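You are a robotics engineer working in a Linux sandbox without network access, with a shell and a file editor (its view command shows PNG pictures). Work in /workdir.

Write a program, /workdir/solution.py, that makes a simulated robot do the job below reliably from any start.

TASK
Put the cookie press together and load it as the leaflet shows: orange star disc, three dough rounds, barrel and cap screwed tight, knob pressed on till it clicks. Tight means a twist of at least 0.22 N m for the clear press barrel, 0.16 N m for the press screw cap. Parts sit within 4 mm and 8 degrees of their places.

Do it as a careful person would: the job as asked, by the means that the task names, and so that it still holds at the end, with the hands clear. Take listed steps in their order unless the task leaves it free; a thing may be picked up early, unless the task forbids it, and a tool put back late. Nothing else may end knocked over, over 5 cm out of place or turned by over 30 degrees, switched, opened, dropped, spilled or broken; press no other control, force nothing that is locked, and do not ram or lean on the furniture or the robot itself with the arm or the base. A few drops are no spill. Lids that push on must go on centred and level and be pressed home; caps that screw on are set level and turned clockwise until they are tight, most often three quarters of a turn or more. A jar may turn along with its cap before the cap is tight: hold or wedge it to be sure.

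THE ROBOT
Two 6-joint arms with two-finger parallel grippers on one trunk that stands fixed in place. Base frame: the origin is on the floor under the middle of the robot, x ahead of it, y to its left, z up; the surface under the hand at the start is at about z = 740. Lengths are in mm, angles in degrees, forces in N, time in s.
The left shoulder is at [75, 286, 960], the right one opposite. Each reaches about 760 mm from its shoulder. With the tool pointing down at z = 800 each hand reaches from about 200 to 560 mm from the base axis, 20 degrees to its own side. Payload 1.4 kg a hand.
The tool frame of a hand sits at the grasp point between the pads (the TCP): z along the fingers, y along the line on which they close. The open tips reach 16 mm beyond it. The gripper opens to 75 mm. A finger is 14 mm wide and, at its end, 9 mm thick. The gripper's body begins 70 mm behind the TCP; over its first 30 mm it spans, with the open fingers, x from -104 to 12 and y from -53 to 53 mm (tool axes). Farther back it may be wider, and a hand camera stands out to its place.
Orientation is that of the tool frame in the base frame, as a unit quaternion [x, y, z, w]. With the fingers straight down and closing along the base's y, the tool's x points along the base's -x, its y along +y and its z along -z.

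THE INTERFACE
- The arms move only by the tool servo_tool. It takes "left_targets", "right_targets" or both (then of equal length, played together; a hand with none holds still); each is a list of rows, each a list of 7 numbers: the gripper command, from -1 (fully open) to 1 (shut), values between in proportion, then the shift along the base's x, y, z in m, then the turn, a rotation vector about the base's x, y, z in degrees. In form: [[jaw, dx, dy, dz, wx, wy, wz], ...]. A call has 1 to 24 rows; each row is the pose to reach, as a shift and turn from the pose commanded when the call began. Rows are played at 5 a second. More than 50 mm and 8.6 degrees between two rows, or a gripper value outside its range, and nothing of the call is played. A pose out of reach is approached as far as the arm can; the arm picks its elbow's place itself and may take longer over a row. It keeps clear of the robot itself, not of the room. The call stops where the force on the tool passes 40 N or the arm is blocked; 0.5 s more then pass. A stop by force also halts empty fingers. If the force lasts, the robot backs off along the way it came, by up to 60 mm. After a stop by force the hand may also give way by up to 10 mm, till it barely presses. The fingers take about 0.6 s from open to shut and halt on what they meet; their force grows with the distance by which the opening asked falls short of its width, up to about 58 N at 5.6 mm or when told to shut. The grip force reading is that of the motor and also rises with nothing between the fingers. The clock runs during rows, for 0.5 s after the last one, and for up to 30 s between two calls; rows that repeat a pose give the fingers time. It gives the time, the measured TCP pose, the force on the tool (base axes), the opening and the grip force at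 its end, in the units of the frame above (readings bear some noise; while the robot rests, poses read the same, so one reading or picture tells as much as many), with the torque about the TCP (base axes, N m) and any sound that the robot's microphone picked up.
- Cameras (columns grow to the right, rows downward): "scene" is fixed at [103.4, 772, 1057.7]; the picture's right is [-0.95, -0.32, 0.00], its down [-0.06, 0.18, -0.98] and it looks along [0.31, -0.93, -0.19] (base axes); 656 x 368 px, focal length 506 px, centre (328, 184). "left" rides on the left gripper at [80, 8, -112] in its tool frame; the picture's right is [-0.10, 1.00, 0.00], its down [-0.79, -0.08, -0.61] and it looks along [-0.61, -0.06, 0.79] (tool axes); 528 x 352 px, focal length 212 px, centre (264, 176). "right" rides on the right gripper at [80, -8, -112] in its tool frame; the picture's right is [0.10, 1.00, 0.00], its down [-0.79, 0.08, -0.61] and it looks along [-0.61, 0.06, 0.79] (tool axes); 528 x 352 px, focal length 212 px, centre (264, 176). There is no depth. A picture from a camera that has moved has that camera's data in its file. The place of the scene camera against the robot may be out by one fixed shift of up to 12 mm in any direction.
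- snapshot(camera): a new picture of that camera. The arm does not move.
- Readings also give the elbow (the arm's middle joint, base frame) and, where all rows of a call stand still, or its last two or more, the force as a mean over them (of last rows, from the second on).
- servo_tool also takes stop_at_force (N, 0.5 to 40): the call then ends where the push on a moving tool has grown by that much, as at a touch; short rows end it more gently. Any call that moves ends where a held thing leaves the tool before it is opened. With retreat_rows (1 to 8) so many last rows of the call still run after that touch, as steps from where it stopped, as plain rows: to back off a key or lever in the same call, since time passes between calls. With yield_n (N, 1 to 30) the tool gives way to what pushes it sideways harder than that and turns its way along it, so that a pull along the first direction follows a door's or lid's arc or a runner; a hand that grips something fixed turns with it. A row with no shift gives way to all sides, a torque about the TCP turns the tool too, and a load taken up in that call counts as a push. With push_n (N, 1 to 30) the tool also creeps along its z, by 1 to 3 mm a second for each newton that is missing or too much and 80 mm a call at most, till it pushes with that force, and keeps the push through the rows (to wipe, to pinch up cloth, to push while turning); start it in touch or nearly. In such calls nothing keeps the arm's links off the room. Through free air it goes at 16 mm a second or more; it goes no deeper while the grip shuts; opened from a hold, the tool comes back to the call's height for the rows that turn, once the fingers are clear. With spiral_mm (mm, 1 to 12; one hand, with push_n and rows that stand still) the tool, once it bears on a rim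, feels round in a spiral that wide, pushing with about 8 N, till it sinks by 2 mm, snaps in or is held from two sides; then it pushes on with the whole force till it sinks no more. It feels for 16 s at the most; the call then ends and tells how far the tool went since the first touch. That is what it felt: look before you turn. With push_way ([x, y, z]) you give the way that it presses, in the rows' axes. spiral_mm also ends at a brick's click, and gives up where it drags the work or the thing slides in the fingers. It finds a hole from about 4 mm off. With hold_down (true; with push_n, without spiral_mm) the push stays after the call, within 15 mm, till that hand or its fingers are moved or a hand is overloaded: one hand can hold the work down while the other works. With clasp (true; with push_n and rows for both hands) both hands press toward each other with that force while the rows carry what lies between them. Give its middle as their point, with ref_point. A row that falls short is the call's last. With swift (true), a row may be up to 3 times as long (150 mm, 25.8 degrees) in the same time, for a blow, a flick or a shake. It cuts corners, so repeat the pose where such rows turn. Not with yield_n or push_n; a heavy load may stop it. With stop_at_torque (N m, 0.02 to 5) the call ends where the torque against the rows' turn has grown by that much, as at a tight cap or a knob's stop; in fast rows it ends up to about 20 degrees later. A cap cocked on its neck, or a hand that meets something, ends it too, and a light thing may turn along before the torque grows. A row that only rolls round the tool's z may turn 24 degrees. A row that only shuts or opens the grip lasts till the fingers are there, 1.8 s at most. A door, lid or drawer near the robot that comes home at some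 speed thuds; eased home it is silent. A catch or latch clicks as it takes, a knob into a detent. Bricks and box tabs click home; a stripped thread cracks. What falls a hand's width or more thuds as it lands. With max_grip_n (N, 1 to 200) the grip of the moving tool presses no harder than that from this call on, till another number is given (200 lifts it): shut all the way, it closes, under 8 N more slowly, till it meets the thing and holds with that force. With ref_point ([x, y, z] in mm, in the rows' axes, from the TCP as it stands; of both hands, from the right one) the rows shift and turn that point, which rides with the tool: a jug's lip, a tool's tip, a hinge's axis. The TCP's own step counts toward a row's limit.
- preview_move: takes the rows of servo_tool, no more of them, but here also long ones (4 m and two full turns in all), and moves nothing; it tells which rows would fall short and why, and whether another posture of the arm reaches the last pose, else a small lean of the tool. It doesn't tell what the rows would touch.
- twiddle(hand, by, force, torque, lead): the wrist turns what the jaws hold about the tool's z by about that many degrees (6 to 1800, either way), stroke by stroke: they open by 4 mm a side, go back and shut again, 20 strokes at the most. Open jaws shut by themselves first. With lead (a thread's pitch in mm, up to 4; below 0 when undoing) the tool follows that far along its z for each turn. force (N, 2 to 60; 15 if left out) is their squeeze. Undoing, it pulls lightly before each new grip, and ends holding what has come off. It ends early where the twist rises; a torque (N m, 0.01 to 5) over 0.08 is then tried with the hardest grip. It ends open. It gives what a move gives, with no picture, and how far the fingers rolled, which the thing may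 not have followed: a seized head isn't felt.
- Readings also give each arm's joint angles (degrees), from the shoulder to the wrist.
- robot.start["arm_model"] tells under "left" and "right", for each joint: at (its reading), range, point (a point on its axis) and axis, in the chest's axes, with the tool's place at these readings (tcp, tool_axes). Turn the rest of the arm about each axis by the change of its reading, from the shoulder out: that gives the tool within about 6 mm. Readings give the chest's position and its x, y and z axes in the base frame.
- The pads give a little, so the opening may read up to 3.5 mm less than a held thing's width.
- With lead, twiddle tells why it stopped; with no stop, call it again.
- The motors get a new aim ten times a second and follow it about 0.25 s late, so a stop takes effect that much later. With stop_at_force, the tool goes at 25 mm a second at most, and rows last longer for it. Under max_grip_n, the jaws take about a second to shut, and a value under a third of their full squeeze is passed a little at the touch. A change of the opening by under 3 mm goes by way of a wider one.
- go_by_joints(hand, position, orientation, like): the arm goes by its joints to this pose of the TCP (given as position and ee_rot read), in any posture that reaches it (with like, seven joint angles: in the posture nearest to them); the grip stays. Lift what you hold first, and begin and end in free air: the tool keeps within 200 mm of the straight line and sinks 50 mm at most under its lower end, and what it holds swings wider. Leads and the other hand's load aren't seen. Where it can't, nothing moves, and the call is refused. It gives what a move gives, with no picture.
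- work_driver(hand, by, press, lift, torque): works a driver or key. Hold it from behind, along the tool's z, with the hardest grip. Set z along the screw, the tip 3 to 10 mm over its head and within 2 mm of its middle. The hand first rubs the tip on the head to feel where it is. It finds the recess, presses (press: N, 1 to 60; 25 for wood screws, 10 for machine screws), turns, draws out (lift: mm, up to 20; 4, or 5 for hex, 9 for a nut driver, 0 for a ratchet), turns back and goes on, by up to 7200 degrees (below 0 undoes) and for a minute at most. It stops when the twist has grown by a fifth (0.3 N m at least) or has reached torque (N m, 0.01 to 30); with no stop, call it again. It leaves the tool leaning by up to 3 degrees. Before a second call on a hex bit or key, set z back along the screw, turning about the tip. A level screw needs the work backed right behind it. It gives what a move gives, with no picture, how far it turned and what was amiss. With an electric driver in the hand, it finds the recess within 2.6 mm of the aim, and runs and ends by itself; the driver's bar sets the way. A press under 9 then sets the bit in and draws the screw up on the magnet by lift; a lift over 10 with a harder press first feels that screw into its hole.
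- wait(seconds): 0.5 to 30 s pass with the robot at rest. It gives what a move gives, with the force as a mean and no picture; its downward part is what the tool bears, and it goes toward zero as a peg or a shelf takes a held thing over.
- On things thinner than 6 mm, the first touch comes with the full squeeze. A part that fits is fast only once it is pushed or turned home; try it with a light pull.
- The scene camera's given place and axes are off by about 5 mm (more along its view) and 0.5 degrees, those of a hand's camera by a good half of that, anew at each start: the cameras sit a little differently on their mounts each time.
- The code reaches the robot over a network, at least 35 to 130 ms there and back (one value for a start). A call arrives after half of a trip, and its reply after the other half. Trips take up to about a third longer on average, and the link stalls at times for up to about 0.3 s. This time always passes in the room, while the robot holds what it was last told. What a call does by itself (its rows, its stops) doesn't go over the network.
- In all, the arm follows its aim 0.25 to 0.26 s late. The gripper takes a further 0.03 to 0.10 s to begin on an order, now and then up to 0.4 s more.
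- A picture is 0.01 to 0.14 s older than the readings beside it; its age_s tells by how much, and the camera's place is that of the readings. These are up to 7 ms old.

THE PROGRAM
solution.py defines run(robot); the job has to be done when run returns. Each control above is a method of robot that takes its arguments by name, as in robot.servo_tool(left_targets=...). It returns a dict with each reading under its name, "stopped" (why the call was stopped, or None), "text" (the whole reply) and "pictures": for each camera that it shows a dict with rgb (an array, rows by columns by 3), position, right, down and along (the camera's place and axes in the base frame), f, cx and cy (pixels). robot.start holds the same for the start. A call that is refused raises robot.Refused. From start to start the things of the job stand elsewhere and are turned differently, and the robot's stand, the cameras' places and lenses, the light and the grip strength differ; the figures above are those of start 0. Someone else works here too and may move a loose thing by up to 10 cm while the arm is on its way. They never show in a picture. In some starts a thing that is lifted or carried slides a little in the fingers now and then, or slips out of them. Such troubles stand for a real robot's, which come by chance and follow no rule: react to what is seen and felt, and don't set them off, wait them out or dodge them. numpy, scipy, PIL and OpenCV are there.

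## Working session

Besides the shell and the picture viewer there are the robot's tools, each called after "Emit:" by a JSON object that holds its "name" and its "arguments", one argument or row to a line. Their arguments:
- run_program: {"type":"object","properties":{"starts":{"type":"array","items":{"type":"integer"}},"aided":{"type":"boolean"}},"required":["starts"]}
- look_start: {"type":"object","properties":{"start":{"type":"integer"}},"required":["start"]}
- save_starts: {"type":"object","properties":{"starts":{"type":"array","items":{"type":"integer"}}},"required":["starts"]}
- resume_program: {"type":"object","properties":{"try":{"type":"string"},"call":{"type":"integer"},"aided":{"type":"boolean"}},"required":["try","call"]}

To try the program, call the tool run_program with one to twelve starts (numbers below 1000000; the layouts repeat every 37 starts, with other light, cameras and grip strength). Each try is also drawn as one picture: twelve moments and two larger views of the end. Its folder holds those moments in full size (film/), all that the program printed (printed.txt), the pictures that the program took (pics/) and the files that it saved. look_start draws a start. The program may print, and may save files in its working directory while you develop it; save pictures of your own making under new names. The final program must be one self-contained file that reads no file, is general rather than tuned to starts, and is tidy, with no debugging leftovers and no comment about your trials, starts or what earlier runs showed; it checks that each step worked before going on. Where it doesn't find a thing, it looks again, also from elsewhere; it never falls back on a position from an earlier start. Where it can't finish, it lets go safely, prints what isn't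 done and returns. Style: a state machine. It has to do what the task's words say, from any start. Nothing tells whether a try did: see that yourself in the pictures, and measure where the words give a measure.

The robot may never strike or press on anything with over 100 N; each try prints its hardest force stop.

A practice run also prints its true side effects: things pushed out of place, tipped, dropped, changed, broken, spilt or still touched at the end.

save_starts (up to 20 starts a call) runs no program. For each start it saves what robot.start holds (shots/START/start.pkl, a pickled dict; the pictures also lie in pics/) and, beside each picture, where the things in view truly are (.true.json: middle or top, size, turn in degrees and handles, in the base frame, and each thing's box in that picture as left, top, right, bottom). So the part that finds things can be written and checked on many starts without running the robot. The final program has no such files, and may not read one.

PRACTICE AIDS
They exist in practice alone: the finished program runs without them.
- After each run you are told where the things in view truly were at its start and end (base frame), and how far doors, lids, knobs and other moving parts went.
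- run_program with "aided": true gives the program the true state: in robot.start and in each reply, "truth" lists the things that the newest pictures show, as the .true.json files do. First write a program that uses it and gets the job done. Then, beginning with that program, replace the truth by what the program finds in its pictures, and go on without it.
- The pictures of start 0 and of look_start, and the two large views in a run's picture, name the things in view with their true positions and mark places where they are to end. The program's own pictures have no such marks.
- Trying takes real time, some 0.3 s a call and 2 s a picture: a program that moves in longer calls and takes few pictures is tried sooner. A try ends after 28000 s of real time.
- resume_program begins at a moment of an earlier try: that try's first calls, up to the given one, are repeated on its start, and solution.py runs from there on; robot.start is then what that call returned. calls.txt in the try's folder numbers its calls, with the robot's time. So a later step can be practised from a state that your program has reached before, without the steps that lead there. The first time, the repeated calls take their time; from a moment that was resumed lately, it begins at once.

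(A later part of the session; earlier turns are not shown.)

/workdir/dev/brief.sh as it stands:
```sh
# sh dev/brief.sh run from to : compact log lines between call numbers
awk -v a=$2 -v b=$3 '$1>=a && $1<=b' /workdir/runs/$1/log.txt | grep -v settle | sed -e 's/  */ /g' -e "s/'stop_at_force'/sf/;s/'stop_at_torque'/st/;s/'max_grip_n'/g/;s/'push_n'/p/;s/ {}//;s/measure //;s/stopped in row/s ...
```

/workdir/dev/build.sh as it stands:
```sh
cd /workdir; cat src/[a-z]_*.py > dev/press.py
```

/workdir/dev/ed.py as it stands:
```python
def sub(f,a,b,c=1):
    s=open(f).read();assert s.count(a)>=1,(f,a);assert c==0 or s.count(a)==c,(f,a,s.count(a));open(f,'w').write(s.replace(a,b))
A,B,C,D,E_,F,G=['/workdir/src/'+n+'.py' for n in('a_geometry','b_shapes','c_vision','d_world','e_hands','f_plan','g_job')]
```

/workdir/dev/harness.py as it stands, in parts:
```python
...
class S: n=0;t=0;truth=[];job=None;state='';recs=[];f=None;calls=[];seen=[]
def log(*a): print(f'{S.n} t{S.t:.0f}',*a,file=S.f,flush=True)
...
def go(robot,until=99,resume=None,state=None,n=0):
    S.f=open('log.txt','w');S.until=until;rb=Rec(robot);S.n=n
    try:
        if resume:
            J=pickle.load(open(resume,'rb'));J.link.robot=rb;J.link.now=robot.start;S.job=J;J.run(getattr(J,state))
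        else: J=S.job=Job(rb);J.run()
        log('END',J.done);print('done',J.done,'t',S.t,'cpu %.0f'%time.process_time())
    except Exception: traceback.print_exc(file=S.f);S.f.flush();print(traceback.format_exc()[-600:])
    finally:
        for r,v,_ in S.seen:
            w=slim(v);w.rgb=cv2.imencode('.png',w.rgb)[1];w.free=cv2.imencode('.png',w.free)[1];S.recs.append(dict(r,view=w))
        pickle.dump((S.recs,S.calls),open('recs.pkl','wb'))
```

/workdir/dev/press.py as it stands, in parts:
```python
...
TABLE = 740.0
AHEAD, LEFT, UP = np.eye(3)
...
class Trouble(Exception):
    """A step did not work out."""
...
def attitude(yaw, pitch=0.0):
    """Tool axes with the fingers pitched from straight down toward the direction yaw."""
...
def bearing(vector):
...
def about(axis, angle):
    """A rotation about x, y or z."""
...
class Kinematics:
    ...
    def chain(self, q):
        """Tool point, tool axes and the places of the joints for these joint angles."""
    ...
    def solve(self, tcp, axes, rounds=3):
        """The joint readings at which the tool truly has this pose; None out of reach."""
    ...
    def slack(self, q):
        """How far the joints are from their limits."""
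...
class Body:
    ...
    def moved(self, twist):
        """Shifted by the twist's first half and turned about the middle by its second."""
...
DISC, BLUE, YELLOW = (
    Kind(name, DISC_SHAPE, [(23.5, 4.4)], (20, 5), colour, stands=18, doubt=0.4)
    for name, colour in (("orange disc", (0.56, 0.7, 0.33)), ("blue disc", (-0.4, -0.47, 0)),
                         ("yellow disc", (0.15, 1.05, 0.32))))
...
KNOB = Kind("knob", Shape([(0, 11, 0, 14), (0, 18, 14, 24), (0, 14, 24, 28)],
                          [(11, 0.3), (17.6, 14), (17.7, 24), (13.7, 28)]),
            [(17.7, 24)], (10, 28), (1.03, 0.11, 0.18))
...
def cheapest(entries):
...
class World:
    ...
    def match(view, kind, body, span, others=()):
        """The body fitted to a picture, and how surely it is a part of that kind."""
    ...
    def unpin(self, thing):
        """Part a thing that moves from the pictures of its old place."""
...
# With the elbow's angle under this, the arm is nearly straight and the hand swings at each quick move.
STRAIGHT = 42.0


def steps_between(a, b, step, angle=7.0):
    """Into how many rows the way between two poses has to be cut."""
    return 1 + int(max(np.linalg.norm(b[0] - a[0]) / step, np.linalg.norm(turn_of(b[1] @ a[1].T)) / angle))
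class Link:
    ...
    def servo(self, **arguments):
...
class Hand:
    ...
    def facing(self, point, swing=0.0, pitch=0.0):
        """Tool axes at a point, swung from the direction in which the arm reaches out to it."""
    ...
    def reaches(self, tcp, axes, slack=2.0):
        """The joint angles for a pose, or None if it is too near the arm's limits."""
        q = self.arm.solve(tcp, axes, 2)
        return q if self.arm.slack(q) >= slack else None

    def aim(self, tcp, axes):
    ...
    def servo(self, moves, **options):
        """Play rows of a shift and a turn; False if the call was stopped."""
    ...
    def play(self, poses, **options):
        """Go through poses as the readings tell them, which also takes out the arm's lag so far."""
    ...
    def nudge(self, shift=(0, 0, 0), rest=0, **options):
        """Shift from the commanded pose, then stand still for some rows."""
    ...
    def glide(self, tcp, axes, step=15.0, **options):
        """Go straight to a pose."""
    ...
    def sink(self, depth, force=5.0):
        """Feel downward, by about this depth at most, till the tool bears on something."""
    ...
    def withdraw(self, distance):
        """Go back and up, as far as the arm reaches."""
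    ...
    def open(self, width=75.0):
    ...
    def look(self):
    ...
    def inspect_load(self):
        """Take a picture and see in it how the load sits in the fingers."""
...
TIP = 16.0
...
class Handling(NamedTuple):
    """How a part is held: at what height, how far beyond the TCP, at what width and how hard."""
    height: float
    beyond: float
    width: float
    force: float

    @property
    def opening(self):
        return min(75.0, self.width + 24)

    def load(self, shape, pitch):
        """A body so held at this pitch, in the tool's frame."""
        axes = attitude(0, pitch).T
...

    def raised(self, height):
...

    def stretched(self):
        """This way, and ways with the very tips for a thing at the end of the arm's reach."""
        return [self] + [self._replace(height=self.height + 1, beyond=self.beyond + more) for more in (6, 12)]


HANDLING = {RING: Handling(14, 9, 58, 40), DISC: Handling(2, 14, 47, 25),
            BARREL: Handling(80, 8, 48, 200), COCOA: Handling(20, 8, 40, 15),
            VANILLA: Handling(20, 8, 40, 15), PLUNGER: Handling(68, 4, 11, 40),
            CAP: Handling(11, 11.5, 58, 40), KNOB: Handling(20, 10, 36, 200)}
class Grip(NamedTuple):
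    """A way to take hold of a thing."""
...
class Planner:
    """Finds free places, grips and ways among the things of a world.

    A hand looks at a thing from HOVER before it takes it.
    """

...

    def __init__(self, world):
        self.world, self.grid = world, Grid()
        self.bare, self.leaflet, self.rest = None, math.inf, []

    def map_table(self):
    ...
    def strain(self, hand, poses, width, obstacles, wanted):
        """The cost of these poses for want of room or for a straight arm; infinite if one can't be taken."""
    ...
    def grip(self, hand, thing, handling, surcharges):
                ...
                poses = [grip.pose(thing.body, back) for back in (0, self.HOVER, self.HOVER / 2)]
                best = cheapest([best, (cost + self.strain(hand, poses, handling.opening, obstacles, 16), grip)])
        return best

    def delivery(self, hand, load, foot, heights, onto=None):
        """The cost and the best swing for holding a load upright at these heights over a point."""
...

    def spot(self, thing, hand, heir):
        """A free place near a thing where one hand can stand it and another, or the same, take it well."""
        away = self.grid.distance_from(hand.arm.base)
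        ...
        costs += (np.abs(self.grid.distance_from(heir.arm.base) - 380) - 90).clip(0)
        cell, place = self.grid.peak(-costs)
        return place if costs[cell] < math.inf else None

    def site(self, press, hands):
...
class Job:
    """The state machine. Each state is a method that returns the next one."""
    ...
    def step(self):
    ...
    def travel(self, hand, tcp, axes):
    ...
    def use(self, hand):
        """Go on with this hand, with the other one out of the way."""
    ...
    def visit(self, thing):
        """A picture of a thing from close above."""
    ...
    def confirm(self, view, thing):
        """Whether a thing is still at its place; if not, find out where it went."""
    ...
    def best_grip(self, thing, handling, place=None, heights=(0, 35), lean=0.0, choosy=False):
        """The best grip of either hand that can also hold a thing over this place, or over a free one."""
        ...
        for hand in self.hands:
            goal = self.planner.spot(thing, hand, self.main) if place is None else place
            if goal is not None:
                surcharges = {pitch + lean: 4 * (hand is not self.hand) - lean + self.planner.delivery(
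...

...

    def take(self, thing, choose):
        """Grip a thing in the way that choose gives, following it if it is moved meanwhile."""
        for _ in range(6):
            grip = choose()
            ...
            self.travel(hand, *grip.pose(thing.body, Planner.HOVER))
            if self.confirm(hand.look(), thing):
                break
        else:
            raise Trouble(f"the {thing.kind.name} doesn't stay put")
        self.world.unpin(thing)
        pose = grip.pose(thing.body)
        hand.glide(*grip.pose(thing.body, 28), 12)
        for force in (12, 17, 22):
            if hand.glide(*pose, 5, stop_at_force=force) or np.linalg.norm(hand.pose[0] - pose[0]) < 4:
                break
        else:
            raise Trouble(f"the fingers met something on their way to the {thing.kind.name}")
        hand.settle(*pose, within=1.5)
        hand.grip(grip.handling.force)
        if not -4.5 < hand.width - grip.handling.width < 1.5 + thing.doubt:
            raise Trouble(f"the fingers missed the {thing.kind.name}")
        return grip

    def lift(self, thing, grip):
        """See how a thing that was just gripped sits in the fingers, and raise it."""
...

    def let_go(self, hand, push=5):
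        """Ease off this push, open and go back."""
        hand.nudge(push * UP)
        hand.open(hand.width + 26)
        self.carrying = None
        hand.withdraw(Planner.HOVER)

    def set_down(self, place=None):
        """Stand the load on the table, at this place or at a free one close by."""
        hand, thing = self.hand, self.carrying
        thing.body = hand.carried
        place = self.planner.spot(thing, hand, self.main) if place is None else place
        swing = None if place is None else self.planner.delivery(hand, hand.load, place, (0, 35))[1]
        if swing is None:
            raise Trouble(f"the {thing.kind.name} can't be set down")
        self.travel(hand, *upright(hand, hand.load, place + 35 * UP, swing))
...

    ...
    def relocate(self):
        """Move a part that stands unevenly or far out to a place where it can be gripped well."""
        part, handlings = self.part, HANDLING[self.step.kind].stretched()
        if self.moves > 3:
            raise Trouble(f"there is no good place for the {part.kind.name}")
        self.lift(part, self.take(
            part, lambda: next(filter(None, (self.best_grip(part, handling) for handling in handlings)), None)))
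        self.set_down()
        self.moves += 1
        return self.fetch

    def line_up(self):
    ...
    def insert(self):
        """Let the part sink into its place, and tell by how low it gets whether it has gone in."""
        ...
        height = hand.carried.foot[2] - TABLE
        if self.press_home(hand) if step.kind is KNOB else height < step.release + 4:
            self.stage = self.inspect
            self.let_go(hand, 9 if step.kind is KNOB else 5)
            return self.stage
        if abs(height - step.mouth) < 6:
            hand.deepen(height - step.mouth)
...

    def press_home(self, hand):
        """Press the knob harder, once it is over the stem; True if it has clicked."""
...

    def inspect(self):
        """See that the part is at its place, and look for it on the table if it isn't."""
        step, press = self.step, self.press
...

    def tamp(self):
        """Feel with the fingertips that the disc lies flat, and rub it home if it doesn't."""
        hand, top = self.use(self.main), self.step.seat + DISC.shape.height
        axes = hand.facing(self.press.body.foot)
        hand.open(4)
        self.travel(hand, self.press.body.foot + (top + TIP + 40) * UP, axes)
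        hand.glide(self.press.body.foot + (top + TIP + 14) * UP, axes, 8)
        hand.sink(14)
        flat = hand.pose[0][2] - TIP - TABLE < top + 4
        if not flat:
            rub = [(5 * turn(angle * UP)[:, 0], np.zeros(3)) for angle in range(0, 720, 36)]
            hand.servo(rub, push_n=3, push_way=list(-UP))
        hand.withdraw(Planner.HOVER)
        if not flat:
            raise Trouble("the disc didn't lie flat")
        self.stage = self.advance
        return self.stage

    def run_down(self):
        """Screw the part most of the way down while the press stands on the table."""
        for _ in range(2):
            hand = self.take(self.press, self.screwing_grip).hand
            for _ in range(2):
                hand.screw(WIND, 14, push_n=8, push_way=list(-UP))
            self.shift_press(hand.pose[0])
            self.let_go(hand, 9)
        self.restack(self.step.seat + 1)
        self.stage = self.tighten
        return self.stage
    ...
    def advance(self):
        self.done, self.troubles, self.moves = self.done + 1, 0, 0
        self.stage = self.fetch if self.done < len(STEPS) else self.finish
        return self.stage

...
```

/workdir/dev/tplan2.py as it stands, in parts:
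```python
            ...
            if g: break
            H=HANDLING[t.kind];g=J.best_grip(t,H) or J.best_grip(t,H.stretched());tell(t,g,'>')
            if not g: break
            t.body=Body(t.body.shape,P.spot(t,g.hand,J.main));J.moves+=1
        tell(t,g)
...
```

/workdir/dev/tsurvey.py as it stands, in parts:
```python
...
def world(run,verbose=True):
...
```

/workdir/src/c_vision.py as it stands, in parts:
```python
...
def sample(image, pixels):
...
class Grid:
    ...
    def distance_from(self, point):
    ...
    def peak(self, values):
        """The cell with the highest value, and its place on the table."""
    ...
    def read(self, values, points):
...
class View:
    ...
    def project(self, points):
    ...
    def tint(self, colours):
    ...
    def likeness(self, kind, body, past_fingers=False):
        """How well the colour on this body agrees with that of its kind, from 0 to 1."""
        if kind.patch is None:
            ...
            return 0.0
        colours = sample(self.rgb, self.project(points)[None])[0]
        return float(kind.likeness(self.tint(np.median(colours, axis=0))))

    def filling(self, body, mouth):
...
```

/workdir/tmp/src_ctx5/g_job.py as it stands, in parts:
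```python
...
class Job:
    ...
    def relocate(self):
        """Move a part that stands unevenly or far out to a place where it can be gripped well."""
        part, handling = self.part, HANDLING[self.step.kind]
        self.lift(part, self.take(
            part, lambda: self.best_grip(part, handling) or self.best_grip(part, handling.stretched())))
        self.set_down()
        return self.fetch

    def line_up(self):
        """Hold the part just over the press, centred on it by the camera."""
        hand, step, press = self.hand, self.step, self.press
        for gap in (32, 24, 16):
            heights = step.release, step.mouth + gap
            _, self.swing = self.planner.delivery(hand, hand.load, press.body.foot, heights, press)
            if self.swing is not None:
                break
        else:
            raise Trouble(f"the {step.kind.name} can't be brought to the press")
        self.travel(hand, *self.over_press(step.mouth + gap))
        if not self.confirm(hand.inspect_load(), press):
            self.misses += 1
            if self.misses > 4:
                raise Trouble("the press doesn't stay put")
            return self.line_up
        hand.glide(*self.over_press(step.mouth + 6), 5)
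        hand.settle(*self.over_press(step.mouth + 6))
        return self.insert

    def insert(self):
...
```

View /workdir/tmp/m.png

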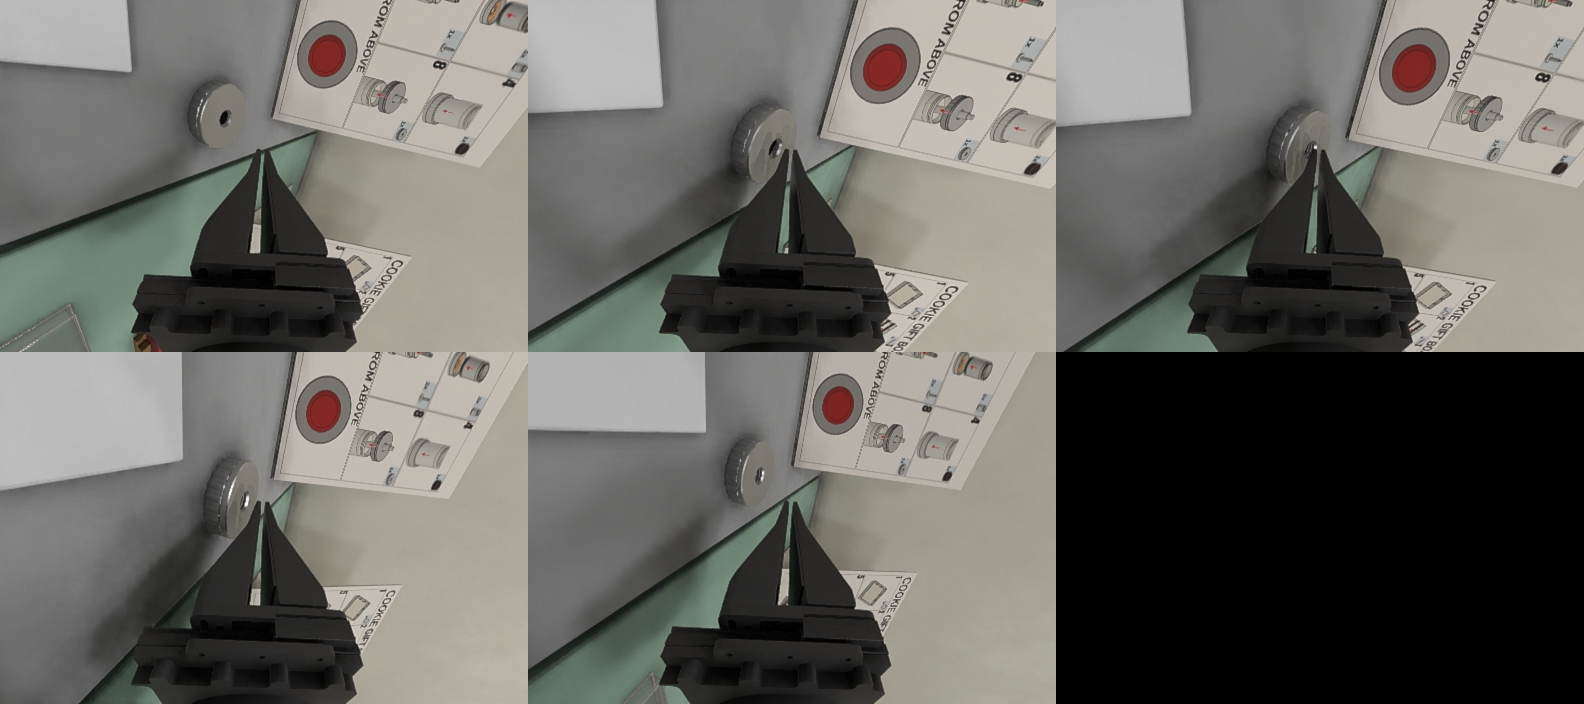

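```bash
cd /workdir; grep -n "left the tool\|lost its load" runs/*/log.txt | cut -c1-200; for r in 037_start12 037_start17; do n=$(grep "lost its load" runs/$r/log.txt | head -1 | cut -d' ' -f1); sh dev/brief.sh $r $((n-12)) $((n+14)) 170; python3 tmp/c.py $r $((n-5)) $n | cut -c1-260; done
```

```text
runs/021_start1/log.txt:62:118 t188    . r {} foot [358.  -67.8 793.8] yaw138 F [0.2 0.6 0.1] Tz 0.0 w 0.2 stopped in row 5 (right hand): the held thing left the tool; the commanded pose is now the 
runs/037_start12/log.txt:163:271 t435    . l {} foot [485.1  74.2 891.5] yaw77 F [-5.5  0.9 -2.6] Tz 0.0 w 18.1 stopped in row 10 (left hand): the held thing left the tool; the commanded pose is now t
runs/037_start12/log.txt:164:271 t435 TROUBLE the left hand lost its load
runs/037_start17/log.txt:196:306 t526    . r {} foot [407.8 -27.2 903.7] yaw38 F [-1.  -0.3  0.1] Tz 0.0 w 10.2 stopped in row 8 (right hand): the held thing left the tool; the commanded pose is now t
runs/037_start17/log.txt:197:306 t526 TROUBLE the right hand lost its load
260 t415 cocoa round True q0.70 [524. 58.5 740. ] moved [ 2.4 -0.5 0. ] true [529, 50, 752] y-112 T0 z740 
267 t428 . l {g: 15} tcp [526.5 57.4 773.2] yaw78 F [ 2. -0.8 -0.3] Tz 0.02 w 38.1 
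270 t432 LINE_UP cocoa round
271 t435 . l foot [485.1 74.2 891.5] yaw77 F [-5.5 0.9 -2.6] Tz 0.0 w 18.1 stop 10 (left hand): the held thing left the tool; the commanded pose is now the 
271 t435 TROUBLE the left hand lost its load
271 t435 RECOVER cocoa round
276 t445 cocoa round False q0.06 [485.1 74.2 740. ] moved [0. 0. 0.] true [500, 57, 752] y-124 T0 z740 
276 t445 TRACE cocoa round True [490.7 63.7 740. ] true [500, 57, 752] y-124 T0 z740
278 t448 press True q0.38 [339.3 47.2 740. ] moved [-0.7 -0.5 0. ] true [348, 43, 752] y-11 T0 z740 
278 t448 FETCH cocoa round
281 t453 cocoa round True q0.72 [492.3 64.5 740. ] moved [ 0.3 -0.1 0. ] true [500, 57, 752] y-124 T0 z740 
266 fetch servo_tool l {} 4 [ 3.5 -1.1  7.6] [529.4  40.4 777.7] [23.7 67.2  0.  47.3 61.2 88.2 96.5] [ 0.1  0.7 -0.4] None {}
267 fetch servo_tool l {'max_grip_n': 15} 2 [0. 0. 0.] [531.2  39.9 781.8] [23.8 66.4  0.  47.9 60.6 88.4 96.7] [ 2.  -0.8 -0.3] None {}
268 fetch snapshot r {'camera': 'left'}   None None None None {'taken': ''}
269 fetch servo_tool l {} 3 [-0.   0.2 11.8] [531.   40.3 792.8] [23.7 67.   0.  44.1 64.6 88.3 96.3] [-0.6  0.5 -0.2] None {}
270 fetch servo_tool l {} 14 [-2.5  1.2 33.6] [526.6  41.8 820.7] [23.7 65.7  0.  40.3 70.8 88.2 96.3] [ 3.3 -0.7 -0.5] None {}
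271 line_up servo_tool l {} 22 [-161.5   -7.8  139.7] [490.4  60.7 932.2] [23.3 50.4  0.  43.7 82.6 88.1 95.7] [-5.5  0.9 -2.6] stopped in row 10 (left hand): the held thing left the tool; the commanded pose is now the measured one {'stopped in row 10 (left ha
294 t509 . r tcp [250.8 -74.1 943.4] yaw50 F [-0.2 1.2 -0.2] Tz 0.04 w 36.3 
294 t509 INSPECT plunger
297 t511 press True q0.38 [251.6 -72. 740. ] moved [-0.3 0.4 0. ] true [266, -74, 752] y123 T0 z740 
297 t511 FETCH cap
299 t515 cap True q0.59 [542.9 -48.4 739.9] moved [ 0.1 -0.8 0. ] true [558, -50, 748] y180 T0 z740 
302 t520 . r {g: 40} tcp [539.4 -49.4 760. ] yaw28 F [-3.2 -1.3 0.3] Tz 0.02 w 57.2 
305 t524 LINE_UP cap
306 t526 . r foot [407.8 -27.2 903.7] yaw38 F [-1. -0.3 0.1] Tz 0.0 w 10.2 stop 8 (right hand): the held thing left the tool; the commanded pose is now the 
306 t526 TROUBLE the right hand lost its load
306 t526 RECOVER cap
311 t532 cap False q-0.01 [407.8 -27.2 740. ] moved [0. 0. 0.] true [480, -15, 748] y-163 T0 z740 
311 t532 TRACE cap True [465.1 -12.9 740. ] true [480, -15, 748] y-163 T0 z740
313 t535 press True q0.40 [251.5 -72. 740. ] moved [-0.2 0.4 0. ] true [266, -74, 752] y123 T0 z740 
313 t535 FETCH cap
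315 t539 cap True q0.47 [465.9 -13.7 740. ] moved [ 0.4 -0.2 0. ] true [480, -15, 748] y-163 T0 z740 
318 t545 . r {g: 40} tcp [466.6 -14.3 761. ] yaw-55 F [2.2 0.5 2. ] Tz -0.02 w 55.7 
301 fetch servo_tool r {'stop_at_force': 12} 7 [  4.5   2.3 -27.5] [554.7 -46.8 765.4] [27.1 66.6  0.  50.8 40.7 89.3 -2. ] [-2.2 -1.5  0.4] None {}
302 fetch servo_tool r {'max_grip_n': 40} 2 [0. 0. 0.] [555.7 -47.  764.7] [27.1 67.1  0.  50.2 41.  89.5 -2.1] [-3.2 -1.3  0.3] None {}
303 fetch snapshot r {'camera': 'right'}   None None None None {'taken': ''}
304 fetch servo_tool r {} 4 [-0.  -0.1 12. ] [552.9 -48.8 767.3] [27.  66.5  0.  50.5 41.9 89.5 -2.1] [ 2.8  0.3 -1.6] None {}
305 fetch servo_tool r {} 5 [-5.2 -3.4 48.3] [547.1 -51.2 816.6] [27.1 59.7  0.  52.6 45.6 89.5 -2.2] [-6.9 -3.7 -0.2] None {}
306 line_up servo_tool r {} 13 [-282.6  -17.1  144.9] [420.9 -25.4 927.3] [37.2 29.3  0.  80.  47.7 89.  -2.7] [-1.  -0.3  0.1] stopped in row 8 (right hand): the held thing left the tool; the commanded pose is now the measured one {'stopped in row 8 (right ha
```

```bash
cd /workdir; rm -rf tmp/src_ctx6; cp -r src tmp/src_ctx6; cat > tmp/e1.py <<'E'
import sys; sys.path.insert(0,'dev')
from ed import *
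# bench
sub(E_,'''STRAIGHT = 42.0
''','''STRAIGHT = 42.0

# The front edge (x, z) of the bench that carries the arms, which the hand cameras have to keep clear of.
BENCH = np.array([165.0, 853.0])
''')
sub(E_,'''        """The joint angles for a pose, or None if it is too near the arm's limits."""
        q = self.arm.solve(tcp, axes, 2)
        return q if self.arm.slack(q) >= slack else None
''','''        """The joint angles for a pose, or None if it is too near the arm's limits or the bench."""
        q = self.arm.solve(tcp, axes, 2)
        if self.arm.slack(q) < slack:
            return None
        tcp, axes, _ = self.arm.chain(q)
        camera = tcp + axes @ self.told_mount[0]
        return q if np.linalg.norm((camera[::2] - BENCH).clip(0)) > 26 + slack else None
''')
# shadow
sub(C,'''        """How well the colour on this body agrees with that of its kind, from 0 to 1."""''','''        """How well a body's colour agrees with its kind's, from 0 to 1; close by, the hand may shade it."""''')
sub(C,'''        colours = sample(self.rgb, self.project(points)[None])[0]
        return float(kind.likeness(self.tint(np.median(colours, axis=0))))
''','''        tint = self.tint(np.median(sample(self.rgb, self.project(points)[None])[0], axis=0))
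        shadows = (0, 0.15, 0.3) if np.linalg.norm(body.middle - self.tcp) < 130 else (0,)
        return float(kind.likeness(tint + np.outer(shadows, (0, 0, 1))).max())
''')
# spots
sub(F,'''    def spot(self, thing, hand, heir):
        """A free place near a thing where one hand can stand it and another, or the same, take it well."""''','''    def spots(self, thing, hand, heir):
        """Free places near a thing where one hand can stand it and another, or the same, take it; best first."""''')
sub(F,'''        cell, place = self.grid.peak(-costs)
        return place if costs[cell] < math.inf else None
''','''        while costs.min() < math.inf:
            place = self.grid.peak(-costs)[1]
            yield place
            costs[self.grid.distance_from(place) < 40] = math.inf
''')
sub(G,'''self.planner.spot(thing, hand, self.main) if place is None else place
            if goal''','''next(self.planner.spots(thing, hand, self.main), None) if place is None else place
            if goal''')
sub(G,'''    def set_down(self, place=None):
        """Stand the load on the table, at this place or at a free one close by."""
        hand, thing = self.hand, self.carrying
        thing.body = hand.carried
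        place = self.planner.spot(thing, hand, self.main) if place is None else place
        swing = None if place is None else self.planner.delivery(hand, hand.load, place, (0, 35))[1]
        if swing is None:
            raise''','''    def set_down(self, *wanted):
        """Stand the load on the table, at the wanted place or else at a free one close by."""
        hand, thing = self.hand, self.carrying
        thing.body = hand.carried
        for place in itertools.chain(wanted, self.planner.spots(thing, hand, self.main)):
            _, swing = self.planner.delivery(hand, hand.load, place, (0, 35))
            if swing is not None:
                break
        else:
            raise''')
# shunned grips
sub(F,'''    A hand looks at a thing from HOVER before it takes it.
''','''    A hand looks at a thing from HOVER before it takes it. failed lists the poses at which that went wrong.
''')
sub(F,'''        self.bare, self.leaflet, self.rest = None, math.inf, []
''','''        self.bare, self.leaflet, self.rest, self.failed = None, math.inf, [], []
''')
sub(F,'''                best = cheapest([best, (cost + self.strain(hand, poses, handling.opening, obstacles, 16), grip)])
        return best
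''','''                cost += 25 * sum(steps_between(poses[0], pose, 12, 25) == 1 for pose in self.failed)
                best = cheapest([best, (cost + self.strain(hand, poses, handling.opening, obstacles, 16), grip)])
        return best

    def rake(self, thing, hands):
        """A way to set the shut fingertips on a thing's top with the wrist rolled, which reaches farthest."""
        obstacles, best = self.obstacles(thing), (math.inf, None)
        for hand, pitch, roll in itertools.product(hands, (45, 50, 55, 60), (90, -90)):
            axes = hand.facing(thing.body.foot, 0, pitch) @ about(2, roll)
            grip = Grip(hand, axes, Handling(thing.body.shape.height + 10, TIP, 0, 0, 4))
            poses = [grip.pose(thing.body, back) for back in (0, self.HOVER)]
            best = cheapest([best, (pitch + self.strain(hand, poses, 4, obstacles, 16), grip)])
        return best[1]
''')
sub(F,'''    """How a part is held: at what height, how far beyond the TCP, at what width and how hard."""''','''    """How a part is held: at what height, how far beyond the TCP, at what width and how hard.

    On their way to it the fingers are wider by play.
    """''')
sub(F,'''    force: float

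    @property
    def opening(self):
        return min(75.0, self.width + 24)''','''    force: float
    play: float = 24.0

    @property
    def opening(self):
        return min(75.0, self.width + self.play)''')
sub(F,'''
    def stretched(self):
        """This way, and ways with the very tips for a thing at the end of the arm's reach."""
        return [self] + [self._replace(height=self.height + 1, beyond=self.beyond + more) for more in (6, 12)]
''','''
    def stretched(self):
        """The same with the very tips, for a thing at the end of the arm's reach."""
        return self._replace(beyond=self.beyond + 6)
''')
sub(G,'''    def take(self, thing, choose):
        """Grip a thing in the way that choose gives, following it if it is moved meanwhile."""
        for _ in range(6):''','''    def approach(self, thing, choose):
        """Hover at a thing in the way that choose gives, following it if it is moved meanwhile."""
        for _ in range(6):''')
sub(G,'''            if self.confirm(hand.look(), thing):
                break
        else:
            raise Trouble(f"the {thing.kind.name} doesn't stay put")
        self.world.unpin(thing)
        pose = grip.pose(thing.body)
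''','''            pose = grip.pose(thing.body)
            if self.confirm(hand.look(), thing):
                self.world.unpin(thing)
                return grip
            self.planner.failed.append(pose)
        raise Trouble(f"the {thing.kind.name} doesn't stay put")

    def take(self, thing, choose):
        """Grip a thing in the way that choose gives."""
        grip = self.approach(thing, choose)
        hand, pose = grip.hand, grip.pose(thing.body)
        self.planner.failed.append(pose)
''')
sub(G,'''            raise Trouble(f"the fingers missed the {thing.kind.name}")
        return grip
''','''            raise Trouble(f"the fingers missed the {thing.kind.name}")
        self.planner.failed.pop()
        return grip
''')
sub(G,'''    def let_go(self, hand, push=5):
        """Ease off this push, open and go back."""
        hand.nudge(push * UP)
        hand.open(hand.width + 26)
''','''    def let_go(self, hand, push=5, play=26):
        """Ease off this push, open and go back."""
        hand.nudge(push * UP)
        hand.open(hand.width + play)
''')
sub(G,'''        part, handlings = self.part, HANDLING[self.step.kind].stretched()
        if self.moves > 3:
            raise Trouble(f"there is no good place for the {part.kind.name}")
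        self.lift(part, self.take(
            part, lambda: next(filter(None, (self.best_grip(part, handling) for handling in handlings)), None)))
        self.set_down()
        self.moves += 1
        return self.fetch
''','''        part, handling = self.part, HANDLING[self.step.kind]
        if self.moves > 4:
            raise Trouble(f"there is no good place for the {part.kind.name}")
        if self.best_grip(part, handling) is None:
            if part.body.shape.height < 25:
                return self.draw_near
            handling = handling.stretched()
        self.lift(part, self.take(part, lambda: self.best_grip(part, handling)))
        self.set_down()
        self.moves += 1
        return self.fetch

    def draw_near(self):
        """Press the fingertips on a flat part that is too far out to grip, and slide it closer."""
        part = self.part
        grip = self.approach(part, lambda: self.planner.rake(part, self.hands))
        hand = grip.hand
        hand.glide(*grip.pose(part.body), 8)
        hand.sink(10)
        back = hand.facing(part.body.foot)[:, 0]
        hand.servo([(distance * back, np.zeros(3)) for distance in range(3, 67, 3)])
        hand.withdraw(Planner.HOVER)
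        if self.confirm(hand.look(), part):
            raise Trouble(f"the {part.kind.name} didn't come closer")
        return self.fetch
''')
sub(G,'''        if self.press_home(hand) if step.kind is KNOB else height < step.release + 4:
            self.stage = self.inspect
            self.let_go(hand, 9 if step.kind is KNOB else 5)
            return self.stage
''','''        if self.press_home(hand) if step.kind is KNOB else height < step.release + 4 or self.has_caught(hand):
            self.stage = self.inspect
            self.let_go(hand, 9 if step.kind is KNOB else 5, 7 if step.kind is DISC else 26)
            return self.stage
''')
sub(G,'''    def inspect(self):
''','''    def has_caught(self, hand):
        """Whether a screw part is on its thread after all, in which case the press rises with it."""
        if not self.step.twist:
            return False
        tcp, axes = hand.pose
        hand.glide(tcp + 25 * UP, axes, 6)
        view, standing = hand.inspect_load(), self.press.body
        hanging = standing.moved(np.append(hand.pose[0] - tcp, np.zeros(3)))
        qualities = [self.world.match(view, self.press.kind, body, 4)[1] for body in (hanging, standing)]
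        if qualities[0] > qualities[1]:
            hand.sink(25)
        return qualities[0] > qualities[1]

    def inspect(self):
''')
s=open(G).read();a=s.index('    def tamp(self):');b=s.index('    def run_down(self):')
s=s[:a]+'''    def tamp(self):
        """Press the disc flat with two spread fingertips, turned three ways, and feel that it lies low."""
        hand, top = self.use(self.main), self.step.seat + DISC.shape.height + TIP
        hand.open(18)
        heights = []
        for middle in (-60, 0, 60):
            def poses(swing):
                axes = hand.facing(self.press.body.foot, swing)
                return [(self.press.body.foot + (top + gap) * UP, axes) for gap in (26, 14, 0)]

            obstacles = self.planner.obstacles(self.press)
            cost, (above, near, _) = cheapest(
                (abs(swing - middle) / 4 + self.planner.strain(hand, poses(swing), 18, obstacles, 12), poses(swing))
                for swing in Planner.SWINGS)
            if cost == math.inf:
                raise Trouble("the fingers can't get at the disc")
            self.travel(hand, *above)
            hand.glide(*near, 8)
            hand.sink(14, 8)
            heights.append(hand.pose[0][2] - TABLE)
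            hand.glide(*above, 8)
        hand.withdraw(25)
        if max(heights[1:]) > top + 4:
            raise Trouble("the disc doesn't lie flat")
        self.stage = self.advance
        return self.stage

'''+s[b:]
open(G,'w').write(s)
sub(G,'''        self.done, self.troubles, self.moves = self.done + 1, 0, 0
''','''        self.done, self.troubles, self.moves = self.done + 1, 0, 0
        self.planner.failed.clear()
''')
E
python3 tmp/e1.py; sh dev/build.sh; sed -i 's/J.best_grip(t,H.stretched())/(J.best_grip(t,H.stretched()) if t.body.shape.height>25 else None)/; s/P.spot(t,g.hand,J.main)/next(P.spots(t,g.hand,J.main))/' dev/tplan2.py; cd dev; (python3 tplan2.py $(seq 0 18) > ../tmp/p1.txt 2>&1 & python3 tplan2.py $(seq 19 36) > ../tmp/p2.txt 2>&1; wait); cat ../tmp/p1.txt ../tmp/p2.txt
```

```text
0 l398/359 ora:r20(c16)
1 r373/459 ora:r20(c16)
2 r425/514 ora:l20(c16) >bar:l45e41 >bar:l35 bar:l35 coc:r15e41 >plu:l55 >CAP!! CAP!!
3 l355/603 ora:l20(c16) >bar:r25 >coc:r0 >van:r45 >coc:r0 >cap:r30 >kno:l50
4 l364/360 ora:r20(c28)
5 r399/462 ora:r20(c16) cap:r20e41
6 l400/436 ora:r20(c18)
7 l388/351 ora:r20(c16)
8 l418/449 ora:l20(c17)
9 l393/543 rin:r40 ora:l20(c17) >cap:r30
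10 l362/566 ora:l20(c16) >bar:r40 >van:r0 >coc:r0 >plu:r35 >cap:r25 kno:l25e38
11 r332/547 ora:r20(c16) >coc:r40 >kno:l35
12 l339/429 ora:l20(c16) bar:l0e41 >van:l35
13 r398/530 ora:l35(c20) >cap:r45 >kno:l40
14 l400/521 ora:l20(c18) >bar:l45 >cap:r35
15 r389/440 ora:r20(c28) kno:r0(c26)
16 r289/464 ora:l20(c16) kno:r15e41
17 r308/430 ora:r20(c16)
18 l353/618 ora:l20(c18) bar:l20e41 >van:l40 >plu:r30 >cap:r0
19 l362/498 ora:l20(c16) >cap:r40
20 r346/550 ora:r20(c16) >plu:l45 >cap:r35 >kno:l25
21 r376/459 ora:l20(c16)
22 l320/575 ora:l20(c16) >coc:r35 >cap:l30 >kno:r40
23 r318/437 ora:r20(c18)
24 r375/441 ora:l20(c18) >van:l35 >kno:r35
25 r382/501 ora:r20(c16) van:r15e41 >plu:r30 >kno:l35
26 l418/453 ora:r20(c16)
27 l331/473 ora:l20(c16) plu:r25e41
28 l400/512 ora:l20(c16)
29 r331/597 ora:r20(c17) >kno:l0
30 l349/415 ora:r20(c16)
31 r399/329 ora:l20(c18)
32 r360/452 ora:r20(c16) >kno:l30
33 r418/493 ora:r20(c16) >van:r35 cap:r25(c22)e35
34 r345/524 ora:r20(c18)
35 l351/496 ora:l20(c16)
36 l339/509 ora:l20(c16)
```

```bash
cd /workdir; ls runs/037_start13/job_* | head -30 | xargs -n1 basename | tr '\n' ' '; python3 - <<'E'
s=open('dev/harness.py').read()
s=s.replace("J.link.now=robot.start;S.job=J;","J.link.now=robot.start;S.job=J;vars(J.planner).setdefault('failed',[]);")
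open('dev/harness.py','w').write(s)
E
cat > solution.py <<'E'
import sys; sys.path.insert(0,'/workdir/dev')
from harness import *
def probe(self):
    self.confirm(self.visit(self.press),self.press)
    log([(t['centre'],t['tilt']) for t in S.truth if 'orange' in t['name']])
    try: self.tamp()
    except Trouble as e: log(e)
    self.confirm(self.visit(self.press),self.press)
    log([(t['centre'],t['tilt']) for t in S.truth if 'orange' in t['name']])
Job.probe=probe
def run(robot): go(robot,resume='/workdir/runs/037_start13/job_86.pkl',state='probe',n=86)
E
```

```text
job_110.pkl job_122.pkl job_134.pkl job_146.pkl job_157.pkl job_185.pkl job_208.pkl job_251.pkl job_276.pkl job_295.pkl job_30.pkl job_322.pkl job_343.pkl job_381.pkl job_406.pkl job_425.pkl job_450.pkl job_471.pkl job_50.pkl job_515.pkl job_534.pkl job_562.pkl job_86.pkl job_98.pkl 
```

Emit:
{"name": "resume_program", "arguments": {
  "try": "037_start13",
  "call": 86,
  "aided": true
}}

```text
start 13: the program ran to its end; ended at 194 s after 24 calls; force stops 0; side effects: none; picture: runs/041_start13/film.png
truly, at the start (base frame, mm): press foot ring middle [509.0, 322.0, 752.0], turned -71.0 degrees; orange star disc middle [467.0, 201.0, 760.0], turned -84.0 degrees; cocoa dough round middle [476.0, -114.0, 752.0], turned -10.0 degrees; vanilla dough round middle [431.0, -7.0, 758.0], turned -111.0 degrees; cocoa dough round middle [626.0, 171.0, 752.0], turned 68.0 degrees; press plunger middle [515.0, 114.0, 785.0], turned 119.0 degrees; clear press barrel middle [426.0, 94.0, 787.0], turned 40.0 degrees; press screw cap middle [686.0, -106.0, 748.0], turned 154.0 degrees; red press knob middle [689.0, 344.0, 754.0], turned -126.0 degrees; yellow flower disc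 middle [388.0, 192.0, 760.0], turned -84.0 degrees; wooden disc rest middle [467.0, 201.0, 749.0], turned -84.0 degrees; brown carton middle [388.0, 464.0, 754.0], turned -86.0 degrees; small white board middle [504.0, -15.0, 743.0], turned -100.0 degrees; blue clover disc middle [547.0, 210.0, 760.0], turned -84.0 degrees; yellow carton middle [498.0, 464.0, 754.0], turned -95.0 degrees; clear square lid middle [433.0, -322.0, 760.0], turned -90.0 degrees
truly, at the end (base frame, mm): press foot ring middle [359.0, -72.0, 752.0], turned -81.0 degrees; orange star disc middle [358.0, -74.0, 750.0], turned -82.0 degrees; cocoa dough round middle [476.0, -114.0, 752.0], turned -10.0 degrees; vanilla dough round middle [431.0, -7.0, 758.0], turned -111.0 degrees; cocoa dough round middle [626.0, 171.0, 752.0], turned 68.0 degrees; press plunger middle [515.0, 114.0, 785.0], turned 119.0 degrees; clear press barrel middle [426.0, 94.0, 787.0], turned 40.0 degrees; press screw cap middle [686.0, -106.0, 748.0], turned 154.0 degrees; red press knob middle [689.0, 344.0, 754.0], turned -126.0 degrees; small white board middle [504.0, -15.0, 743.0], turned -100.0 degrees; yellow flower disc middle [388.0, 192.0, 760.0], turned -84.0 degrees; clear square lid middle [433.0, -322.0, 760.0], turned -90.0 degrees; brown carton middle [388.0, 464.0, 754.0], turned -86.0 degrees; wooden disc rest middle [467.0, 201.0, 749.0], turned -84.0 degrees; blue clover disc middle [547.0, 210.0, 760.0], turned -84.0 degrees; yellow carton middle [498.0, 464.0, 754.0], turned -95.0 degrees
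truly, parts that move: pink cookie mailer right inner wall turns from 90 (shut) to 0 (open) degrees: -0 at the start, -0 to -0 on the way, -0 at the end; pink cookie mailer right front ear turns from 90 (shut) to 0 (open) degrees: -0 at the start, -0 to -0 on the way, -0 at the end
done 0 t 194.0 cpu 2
```

```bash
cd /workdir; cut -c1-160 runs/041_start13/log.txt
```

```text
89 t156   measure press True q0.54 [350.3 -76.4 740. ] moved [0.2 0.4 0. ] true [359, -72, 752] y-81 T0 z740 
89 t156 [([359.0, -74.0, 750.0], 0)]
89 t156 TAMP orange disc
93 t164    . r {'push_n': 8} tcp [351.  -75.7 770.2] yaw-22 F [1.5 0.4 2. ] Tz 0.02 w 17.8  
94 t166    . r {'push_n': 8} tcp [351.2 -75.8 769.7] yaw-22 F [-1.1 -0.6  5. ] Tz 0.02 w 17.7  
98 t174    . r {'push_n': 8} tcp [349.6 -76.3 770.4] yaw38 F [-0.3 -0.8  1.3] Tz -0.03 w 17.8  
99 t175    . r {'push_n': 8} tcp [349.4 -76.  768.9] yaw38 F [-1.9 -1.4  5.3] Tz 0.07 w 17.8  
100 t176    . r {'push_n': 8} tcp [349.5 -76.2 768.6] yaw38 F [-0.6 -0.4  8.2] Tz 0.0 w 17.8  
104 t185    . r {'push_n': 8} tcp [349.9 -76.9 770.4] yaw98 F [-0.6  0.4  0.2] Tz -0.05 w 17.8  
105 t186    . r {'push_n': 8} tcp [350.1 -76.6 769.3] yaw98 F [ 0.3 -0.2  5.5] Tz 0.01 w 17.8  
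110 t194   measure press True q0.54 [351.1 -77.4 740. ] moved [ 0.7 -0.5  0. ] true [359, -72, 752] y-81 T0 z740 
110 t194 [([358.0, -74.0, 750.0], 0)]
110 t194 END 0
```

```bash
cd /workdir; cat > solution.py <<'E'
import sys; sys.path.insert(0,'/workdir/dev')
from harness import *
def probe(self):
    h=self.hand=self.hands[0];h.jaw=1;self.hands[1].jaw=-1
    h.nudge(3*UP);h.open(72);h.withdraw(50)
    self.confirm(self.visit(self.press),self.press)
    log([(t['centre'],t['tilt']) for t in S.truth if 'orange' in t['name']])
    try: self.tamp()
    except Trouble as e: log(e)
    self.confirm(self.visit(self.press),self.press)
    log([(t['centre'],t['tilt']) for t in S.truth if 'orange' in t['name']])
Job.probe=probe
def run(robot): go(robot,resume='/workdir/runs/037_start13/job_86.pkl',state='probe',n=72)
E
```

```text
(no output)
```

Emit:
{"name": "resume_program", "arguments": {
  "try": "037_start13",
  "call": 72,
  "aided": true
}}

```text
start 13: the program ran to its end; ended at 177 s after 27 calls; force stops 0; side effects: none; picture: runs/042_start13/film.png
truly, at the start (base frame, mm): press foot ring middle [509.0, 322.0, 752.0], turned -71.0 degrees; orange star disc middle [467.0, 201.0, 760.0], turned -84.0 degrees; cocoa dough round middle [476.0, -114.0, 752.0], turned -10.0 degrees; vanilla dough round middle [431.0, -7.0, 758.0], turned -111.0 degrees; cocoa dough round middle [626.0, 171.0, 752.0], turned 68.0 degrees; press plunger middle [515.0, 114.0, 785.0], turned 119.0 degrees; clear press barrel middle [426.0, 94.0, 787.0], turned 40.0 degrees; press screw cap middle [686.0, -106.0, 748.0], turned 154.0 degrees; red press knob middle [689.0, 344.0, 754.0], turned -126.0 degrees; yellow flower disc middle [388.0,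 192.0, 760.0], turned -84.0 degrees; wooden disc rest middle [467.0, 201.0, 749.0], turned -84.0 degrees; brown carton middle [388.0, 464.0, 754.0], turned -86.0 degrees; small white board middle [504.0, -15.0, 743.0], turned -100.0 degrees; blue clover disc middle [547.0, 210.0, 760.0], turned -84.0 degrees; yellow carton middle [498.0, 464.0, 754.0], turned -95.0 degrees; clear square lid middle [433.0, -322.0, 760.0], turned -90.0 degrees
truly, at the end (base frame, mm): press foot ring middle [359.0, -73.0, 752.0], turned -81.0 degrees; orange star disc middle [357.0, -72.0, 750.0], turned -82.0 degrees; cocoa dough round middle [476.0, -114.0, 752.0], turned -10.0 degrees; vanilla dough round middle [431.0, -7.0, 758.0], turned -111.0 degrees; cocoa dough round middle [626.0, 171.0, 752.0], turned 68.0 degrees; press plunger middle [515.0, 114.0, 785.0], turned 119.0 degrees; clear press barrel middle [426.0, 94.0, 787.0], turned 40.0 degrees; press screw cap middle [686.0, -106.0, 748.0], turned 154.0 degrees; red press knob middle [689.0, 344.0, 754.0], turned -126.0 degrees; small white board middle [504.0, -15.0, 743.0], turned -100.0 degrees; clear square lid middle [433.0, -322.0, 760.0], turned -90.0 degrees; yellow flower disc middle [388.0, 192.0, 760.0], turned -84.0 degrees; brown carton middle [388.0, 464.0, 754.0], turned -86.0 degrees; wooden disc rest middle [467.0, 201.0, 749.0], turned -84.0 degrees; blue clover disc middle [547.0, 210.0, 760.0], turned -84.0 degrees; yellow carton middle [498.0, 464.0, 754.0], turned -95.0 degrees
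truly, parts that move: pink cookie mailer right inner wall turns from 90 (shut) to 0 (open) degrees: -0 at the start, -0 to -0 on the way, -0 at the end; pink cookie mailer right front ear turns from 90 (shut) to 0 (open) degrees: -0 at the start, -0 to -0 on the way, -0 at the end
done 0 t 176.5 cpu 2
```

```bash
cd /workdir; cut -c1-130 runs/042_start13/log.txt
```

```text
79 t141   measure press True q0.54 [350.3 -76.8 740. ] moved [0.2 0.2 0. ] true [359, -73, 752] y-81 T0 z740 
79 t141 [([357.0, -72.0, 750.0], 0)]
79 t141 TAMP orange disc
83 t149    . r {'push_n': 8} tcp [350.7 -75.6 769.9] yaw-22 F [-3.6 -3.2  2. ] Tz 0.03 w 17.7  
84 t150    . r {'push_n': 8} tcp [351.5 -76.4 769.5] yaw-22 F [-2.1 -1.9  5.9] Tz -0.04 w 17.7  
88 t159    . r {'push_n': 8} tcp [351.4 -76.6 769.8] yaw37 F [-1.4 -1.2  1. ] Tz -0.03 w 17.8  
89 t160    . r {'push_n': 8} tcp [351.3 -76.1 769.2] yaw38 F [-1.9 -2.2  4.9] Tz 0.03 w 17.7  
93 t168    . r {'push_n': 8} tcp [350.4 -76.1 770.1] yaw98 F [-0.1 -0.1  1.5] Tz -0.03 w 17.8  
94 t170    . r {'push_n': 8} tcp [350.4 -75.9 769.4] yaw98 F [-1.  -1.   5.3] Tz 0.01 w 17.8  
99 t176   measure press True q0.54 [350.6 -77.5 740. ] moved [ 0.3 -0.4  0. ] true [359, -73, 752] y-81 T0 z740 
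99 t176 [([357.0, -72.0, 750.0], 0)]
99 t176 END 0
```

```bash
cd /workdir; cat > solution.py <<'E'
import sys; sys.path.insert(0,'/workdir/dev')
from harness import *
def probe(self):
    h=self.hand=self.hands[0];h.jaw=1;self.hands[1].jaw=-1
    tcp,axes=h.pose;c=tcp+14*axes[:,2];a=attitude(bearing(-axes[:,0]),-14)
    h.glide(c-14*a[:,2],a,3);h.glide(c-14*a[:,2]-11*UP+1*axes[:,0],a,3)
    h.open(56);h.withdraw(50)
    self.confirm(self.visit(self.press),self.press)
    log([(t['centre'],t['tilt'],t['foot_top_z']) for t in S.truth if 'orange' in t['name']])
    for _ in range(2):
        try: self.tamp()
        except Trouble as e: log(e)
        self.confirm(self.visit(self.press),self.press)
        T=[(t['centre'],t['tilt']) for t in S.truth if 'orange' in t['name']];log(T)
        if T[0][1]==0: break
Job.probe=probe
def run(robot): go(robot,resume='/workdir/runs/037_start13/job_86.pkl',state='probe',n=67)
E
```

```text
(no output)
```

Emit:
{"name": "resume_program", "arguments": {
  "try": "037_start13",
  "call": 67,
  "aided": true
}}

```text
start 13: the program ran to its end; ended at 358 s after 138 calls; force stops 0; side effects: none; picture: runs/043_start13/film.png
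truly, at the start (base frame, mm): press foot ring middle [509.0, 322.0, 752.0], turned -71.0 degrees; orange star disc middle [467.0, 201.0, 760.0], turned -84.0 degrees; cocoa dough round middle [476.0, -114.0, 752.0], turned -10.0 degrees; vanilla dough round middle [431.0, -7.0, 758.0], turned -111.0 degrees; cocoa dough round middle [626.0, 171.0, 752.0], turned 68.0 degrees; press plunger middle [515.0, 114.0, 785.0], turned 119.0 degrees; clear press barrel middle [426.0, 94.0, 787.0], turned 40.0 degrees; press screw cap middle [686.0, -106.0, 748.0], turned 154.0 degrees; red press knob middle [689.0, 344.0, 754.0], turned -126.0 degrees; yellow flower disc middle [388.0, 192.0, 760.0], turned -84.0 degrees; wooden disc rest middle [467.0, 201.0, 749.0], turned -84.0 degrees; brown carton middle [388.0, 464.0, 754.0], turned -86.0 degrees; small white board middle [504.0, -15.0, 743.0], turned -100.0 degrees; blue clover disc middle [547.0, 210.0, 760.0], turned -84.0 degrees; yellow carton middle [498.0, 464.0, 754.0], turned -95.0 degrees; clear square lid middle [433.0, -322.0, 760.0], turned -90.0 degrees
truly, at the end (base frame, mm): press foot ring middle [356.0, -79.0, 752.0], turned -80.0 degrees; orange star disc middle [354.0, -80.0, 755.0], turned -77.0 degrees; cocoa dough round middle [476.0, -114.0, 752.0], turned -10.0 degrees; vanilla dough round middle [431.0, -7.0, 758.0], turned -111.0 degrees; cocoa dough round middle [626.0, 171.0, 752.0], turned 68.0 degrees; press plunger middle [515.0, 114.0, 785.0], turned 119.0 degrees; clear press barrel middle [426.0, 94.0, 787.0], turned 40.0 degrees; press screw cap middle [686.0, -106.0, 748.0], turned 154.0 degrees; red press knob middle [689.0, 344.0, 754.0], turned -126.0 degrees; brown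 carton middle [388.0, 464.0, 754.0], turned -86.0 degrees; clear square lid middle [433.0, -322.0, 760.0], turned -90.0 degrees; clear gift box middle [433.0, -522.0, 758.0], turned -90.0 degrees; yellow flower disc middle [388.0, 192.0, 760.0], turned -84.0 degrees; yellow carton middle [498.0, 464.0, 754.0], turned -95.0 degrees; pink cookie mailer right inner wall middle [450.0, 573.0, 741.0], turned to -0.0 degrees (shut 90.0, open 0.0); pink cookie mailer right front ear middle [371.0, 647.0, 741.0], turned to -0.0 degrees (shut 90.0, open 0.0)
truly, parts that move: pink cookie mailer right inner wall turns from 90 (shut) to 0 (open) degrees: -0 at the start, -0 to -0 on the way, -0 at the end; pink cookie mailer right front ear turns from 90 (shut) to 0 (open) degrees: -0 at the start, -0 to -0 on the way, -0 at the end
probe: the left arm can't reach far enough
tamp: the disc doesn't lie flat
tamp: the disc doesn't lie flat
tamp: the disc doesn't lie flat
tamp: the disc doesn't lie flat
tamp: the disc doesn't lie flat
tamp: the disc doesn't lie flat
not done: orange disc, barrel, cocoa round, vanilla round, cocoa round, plunger, cap, knob
done 0 t 357.9 cpu 6
```

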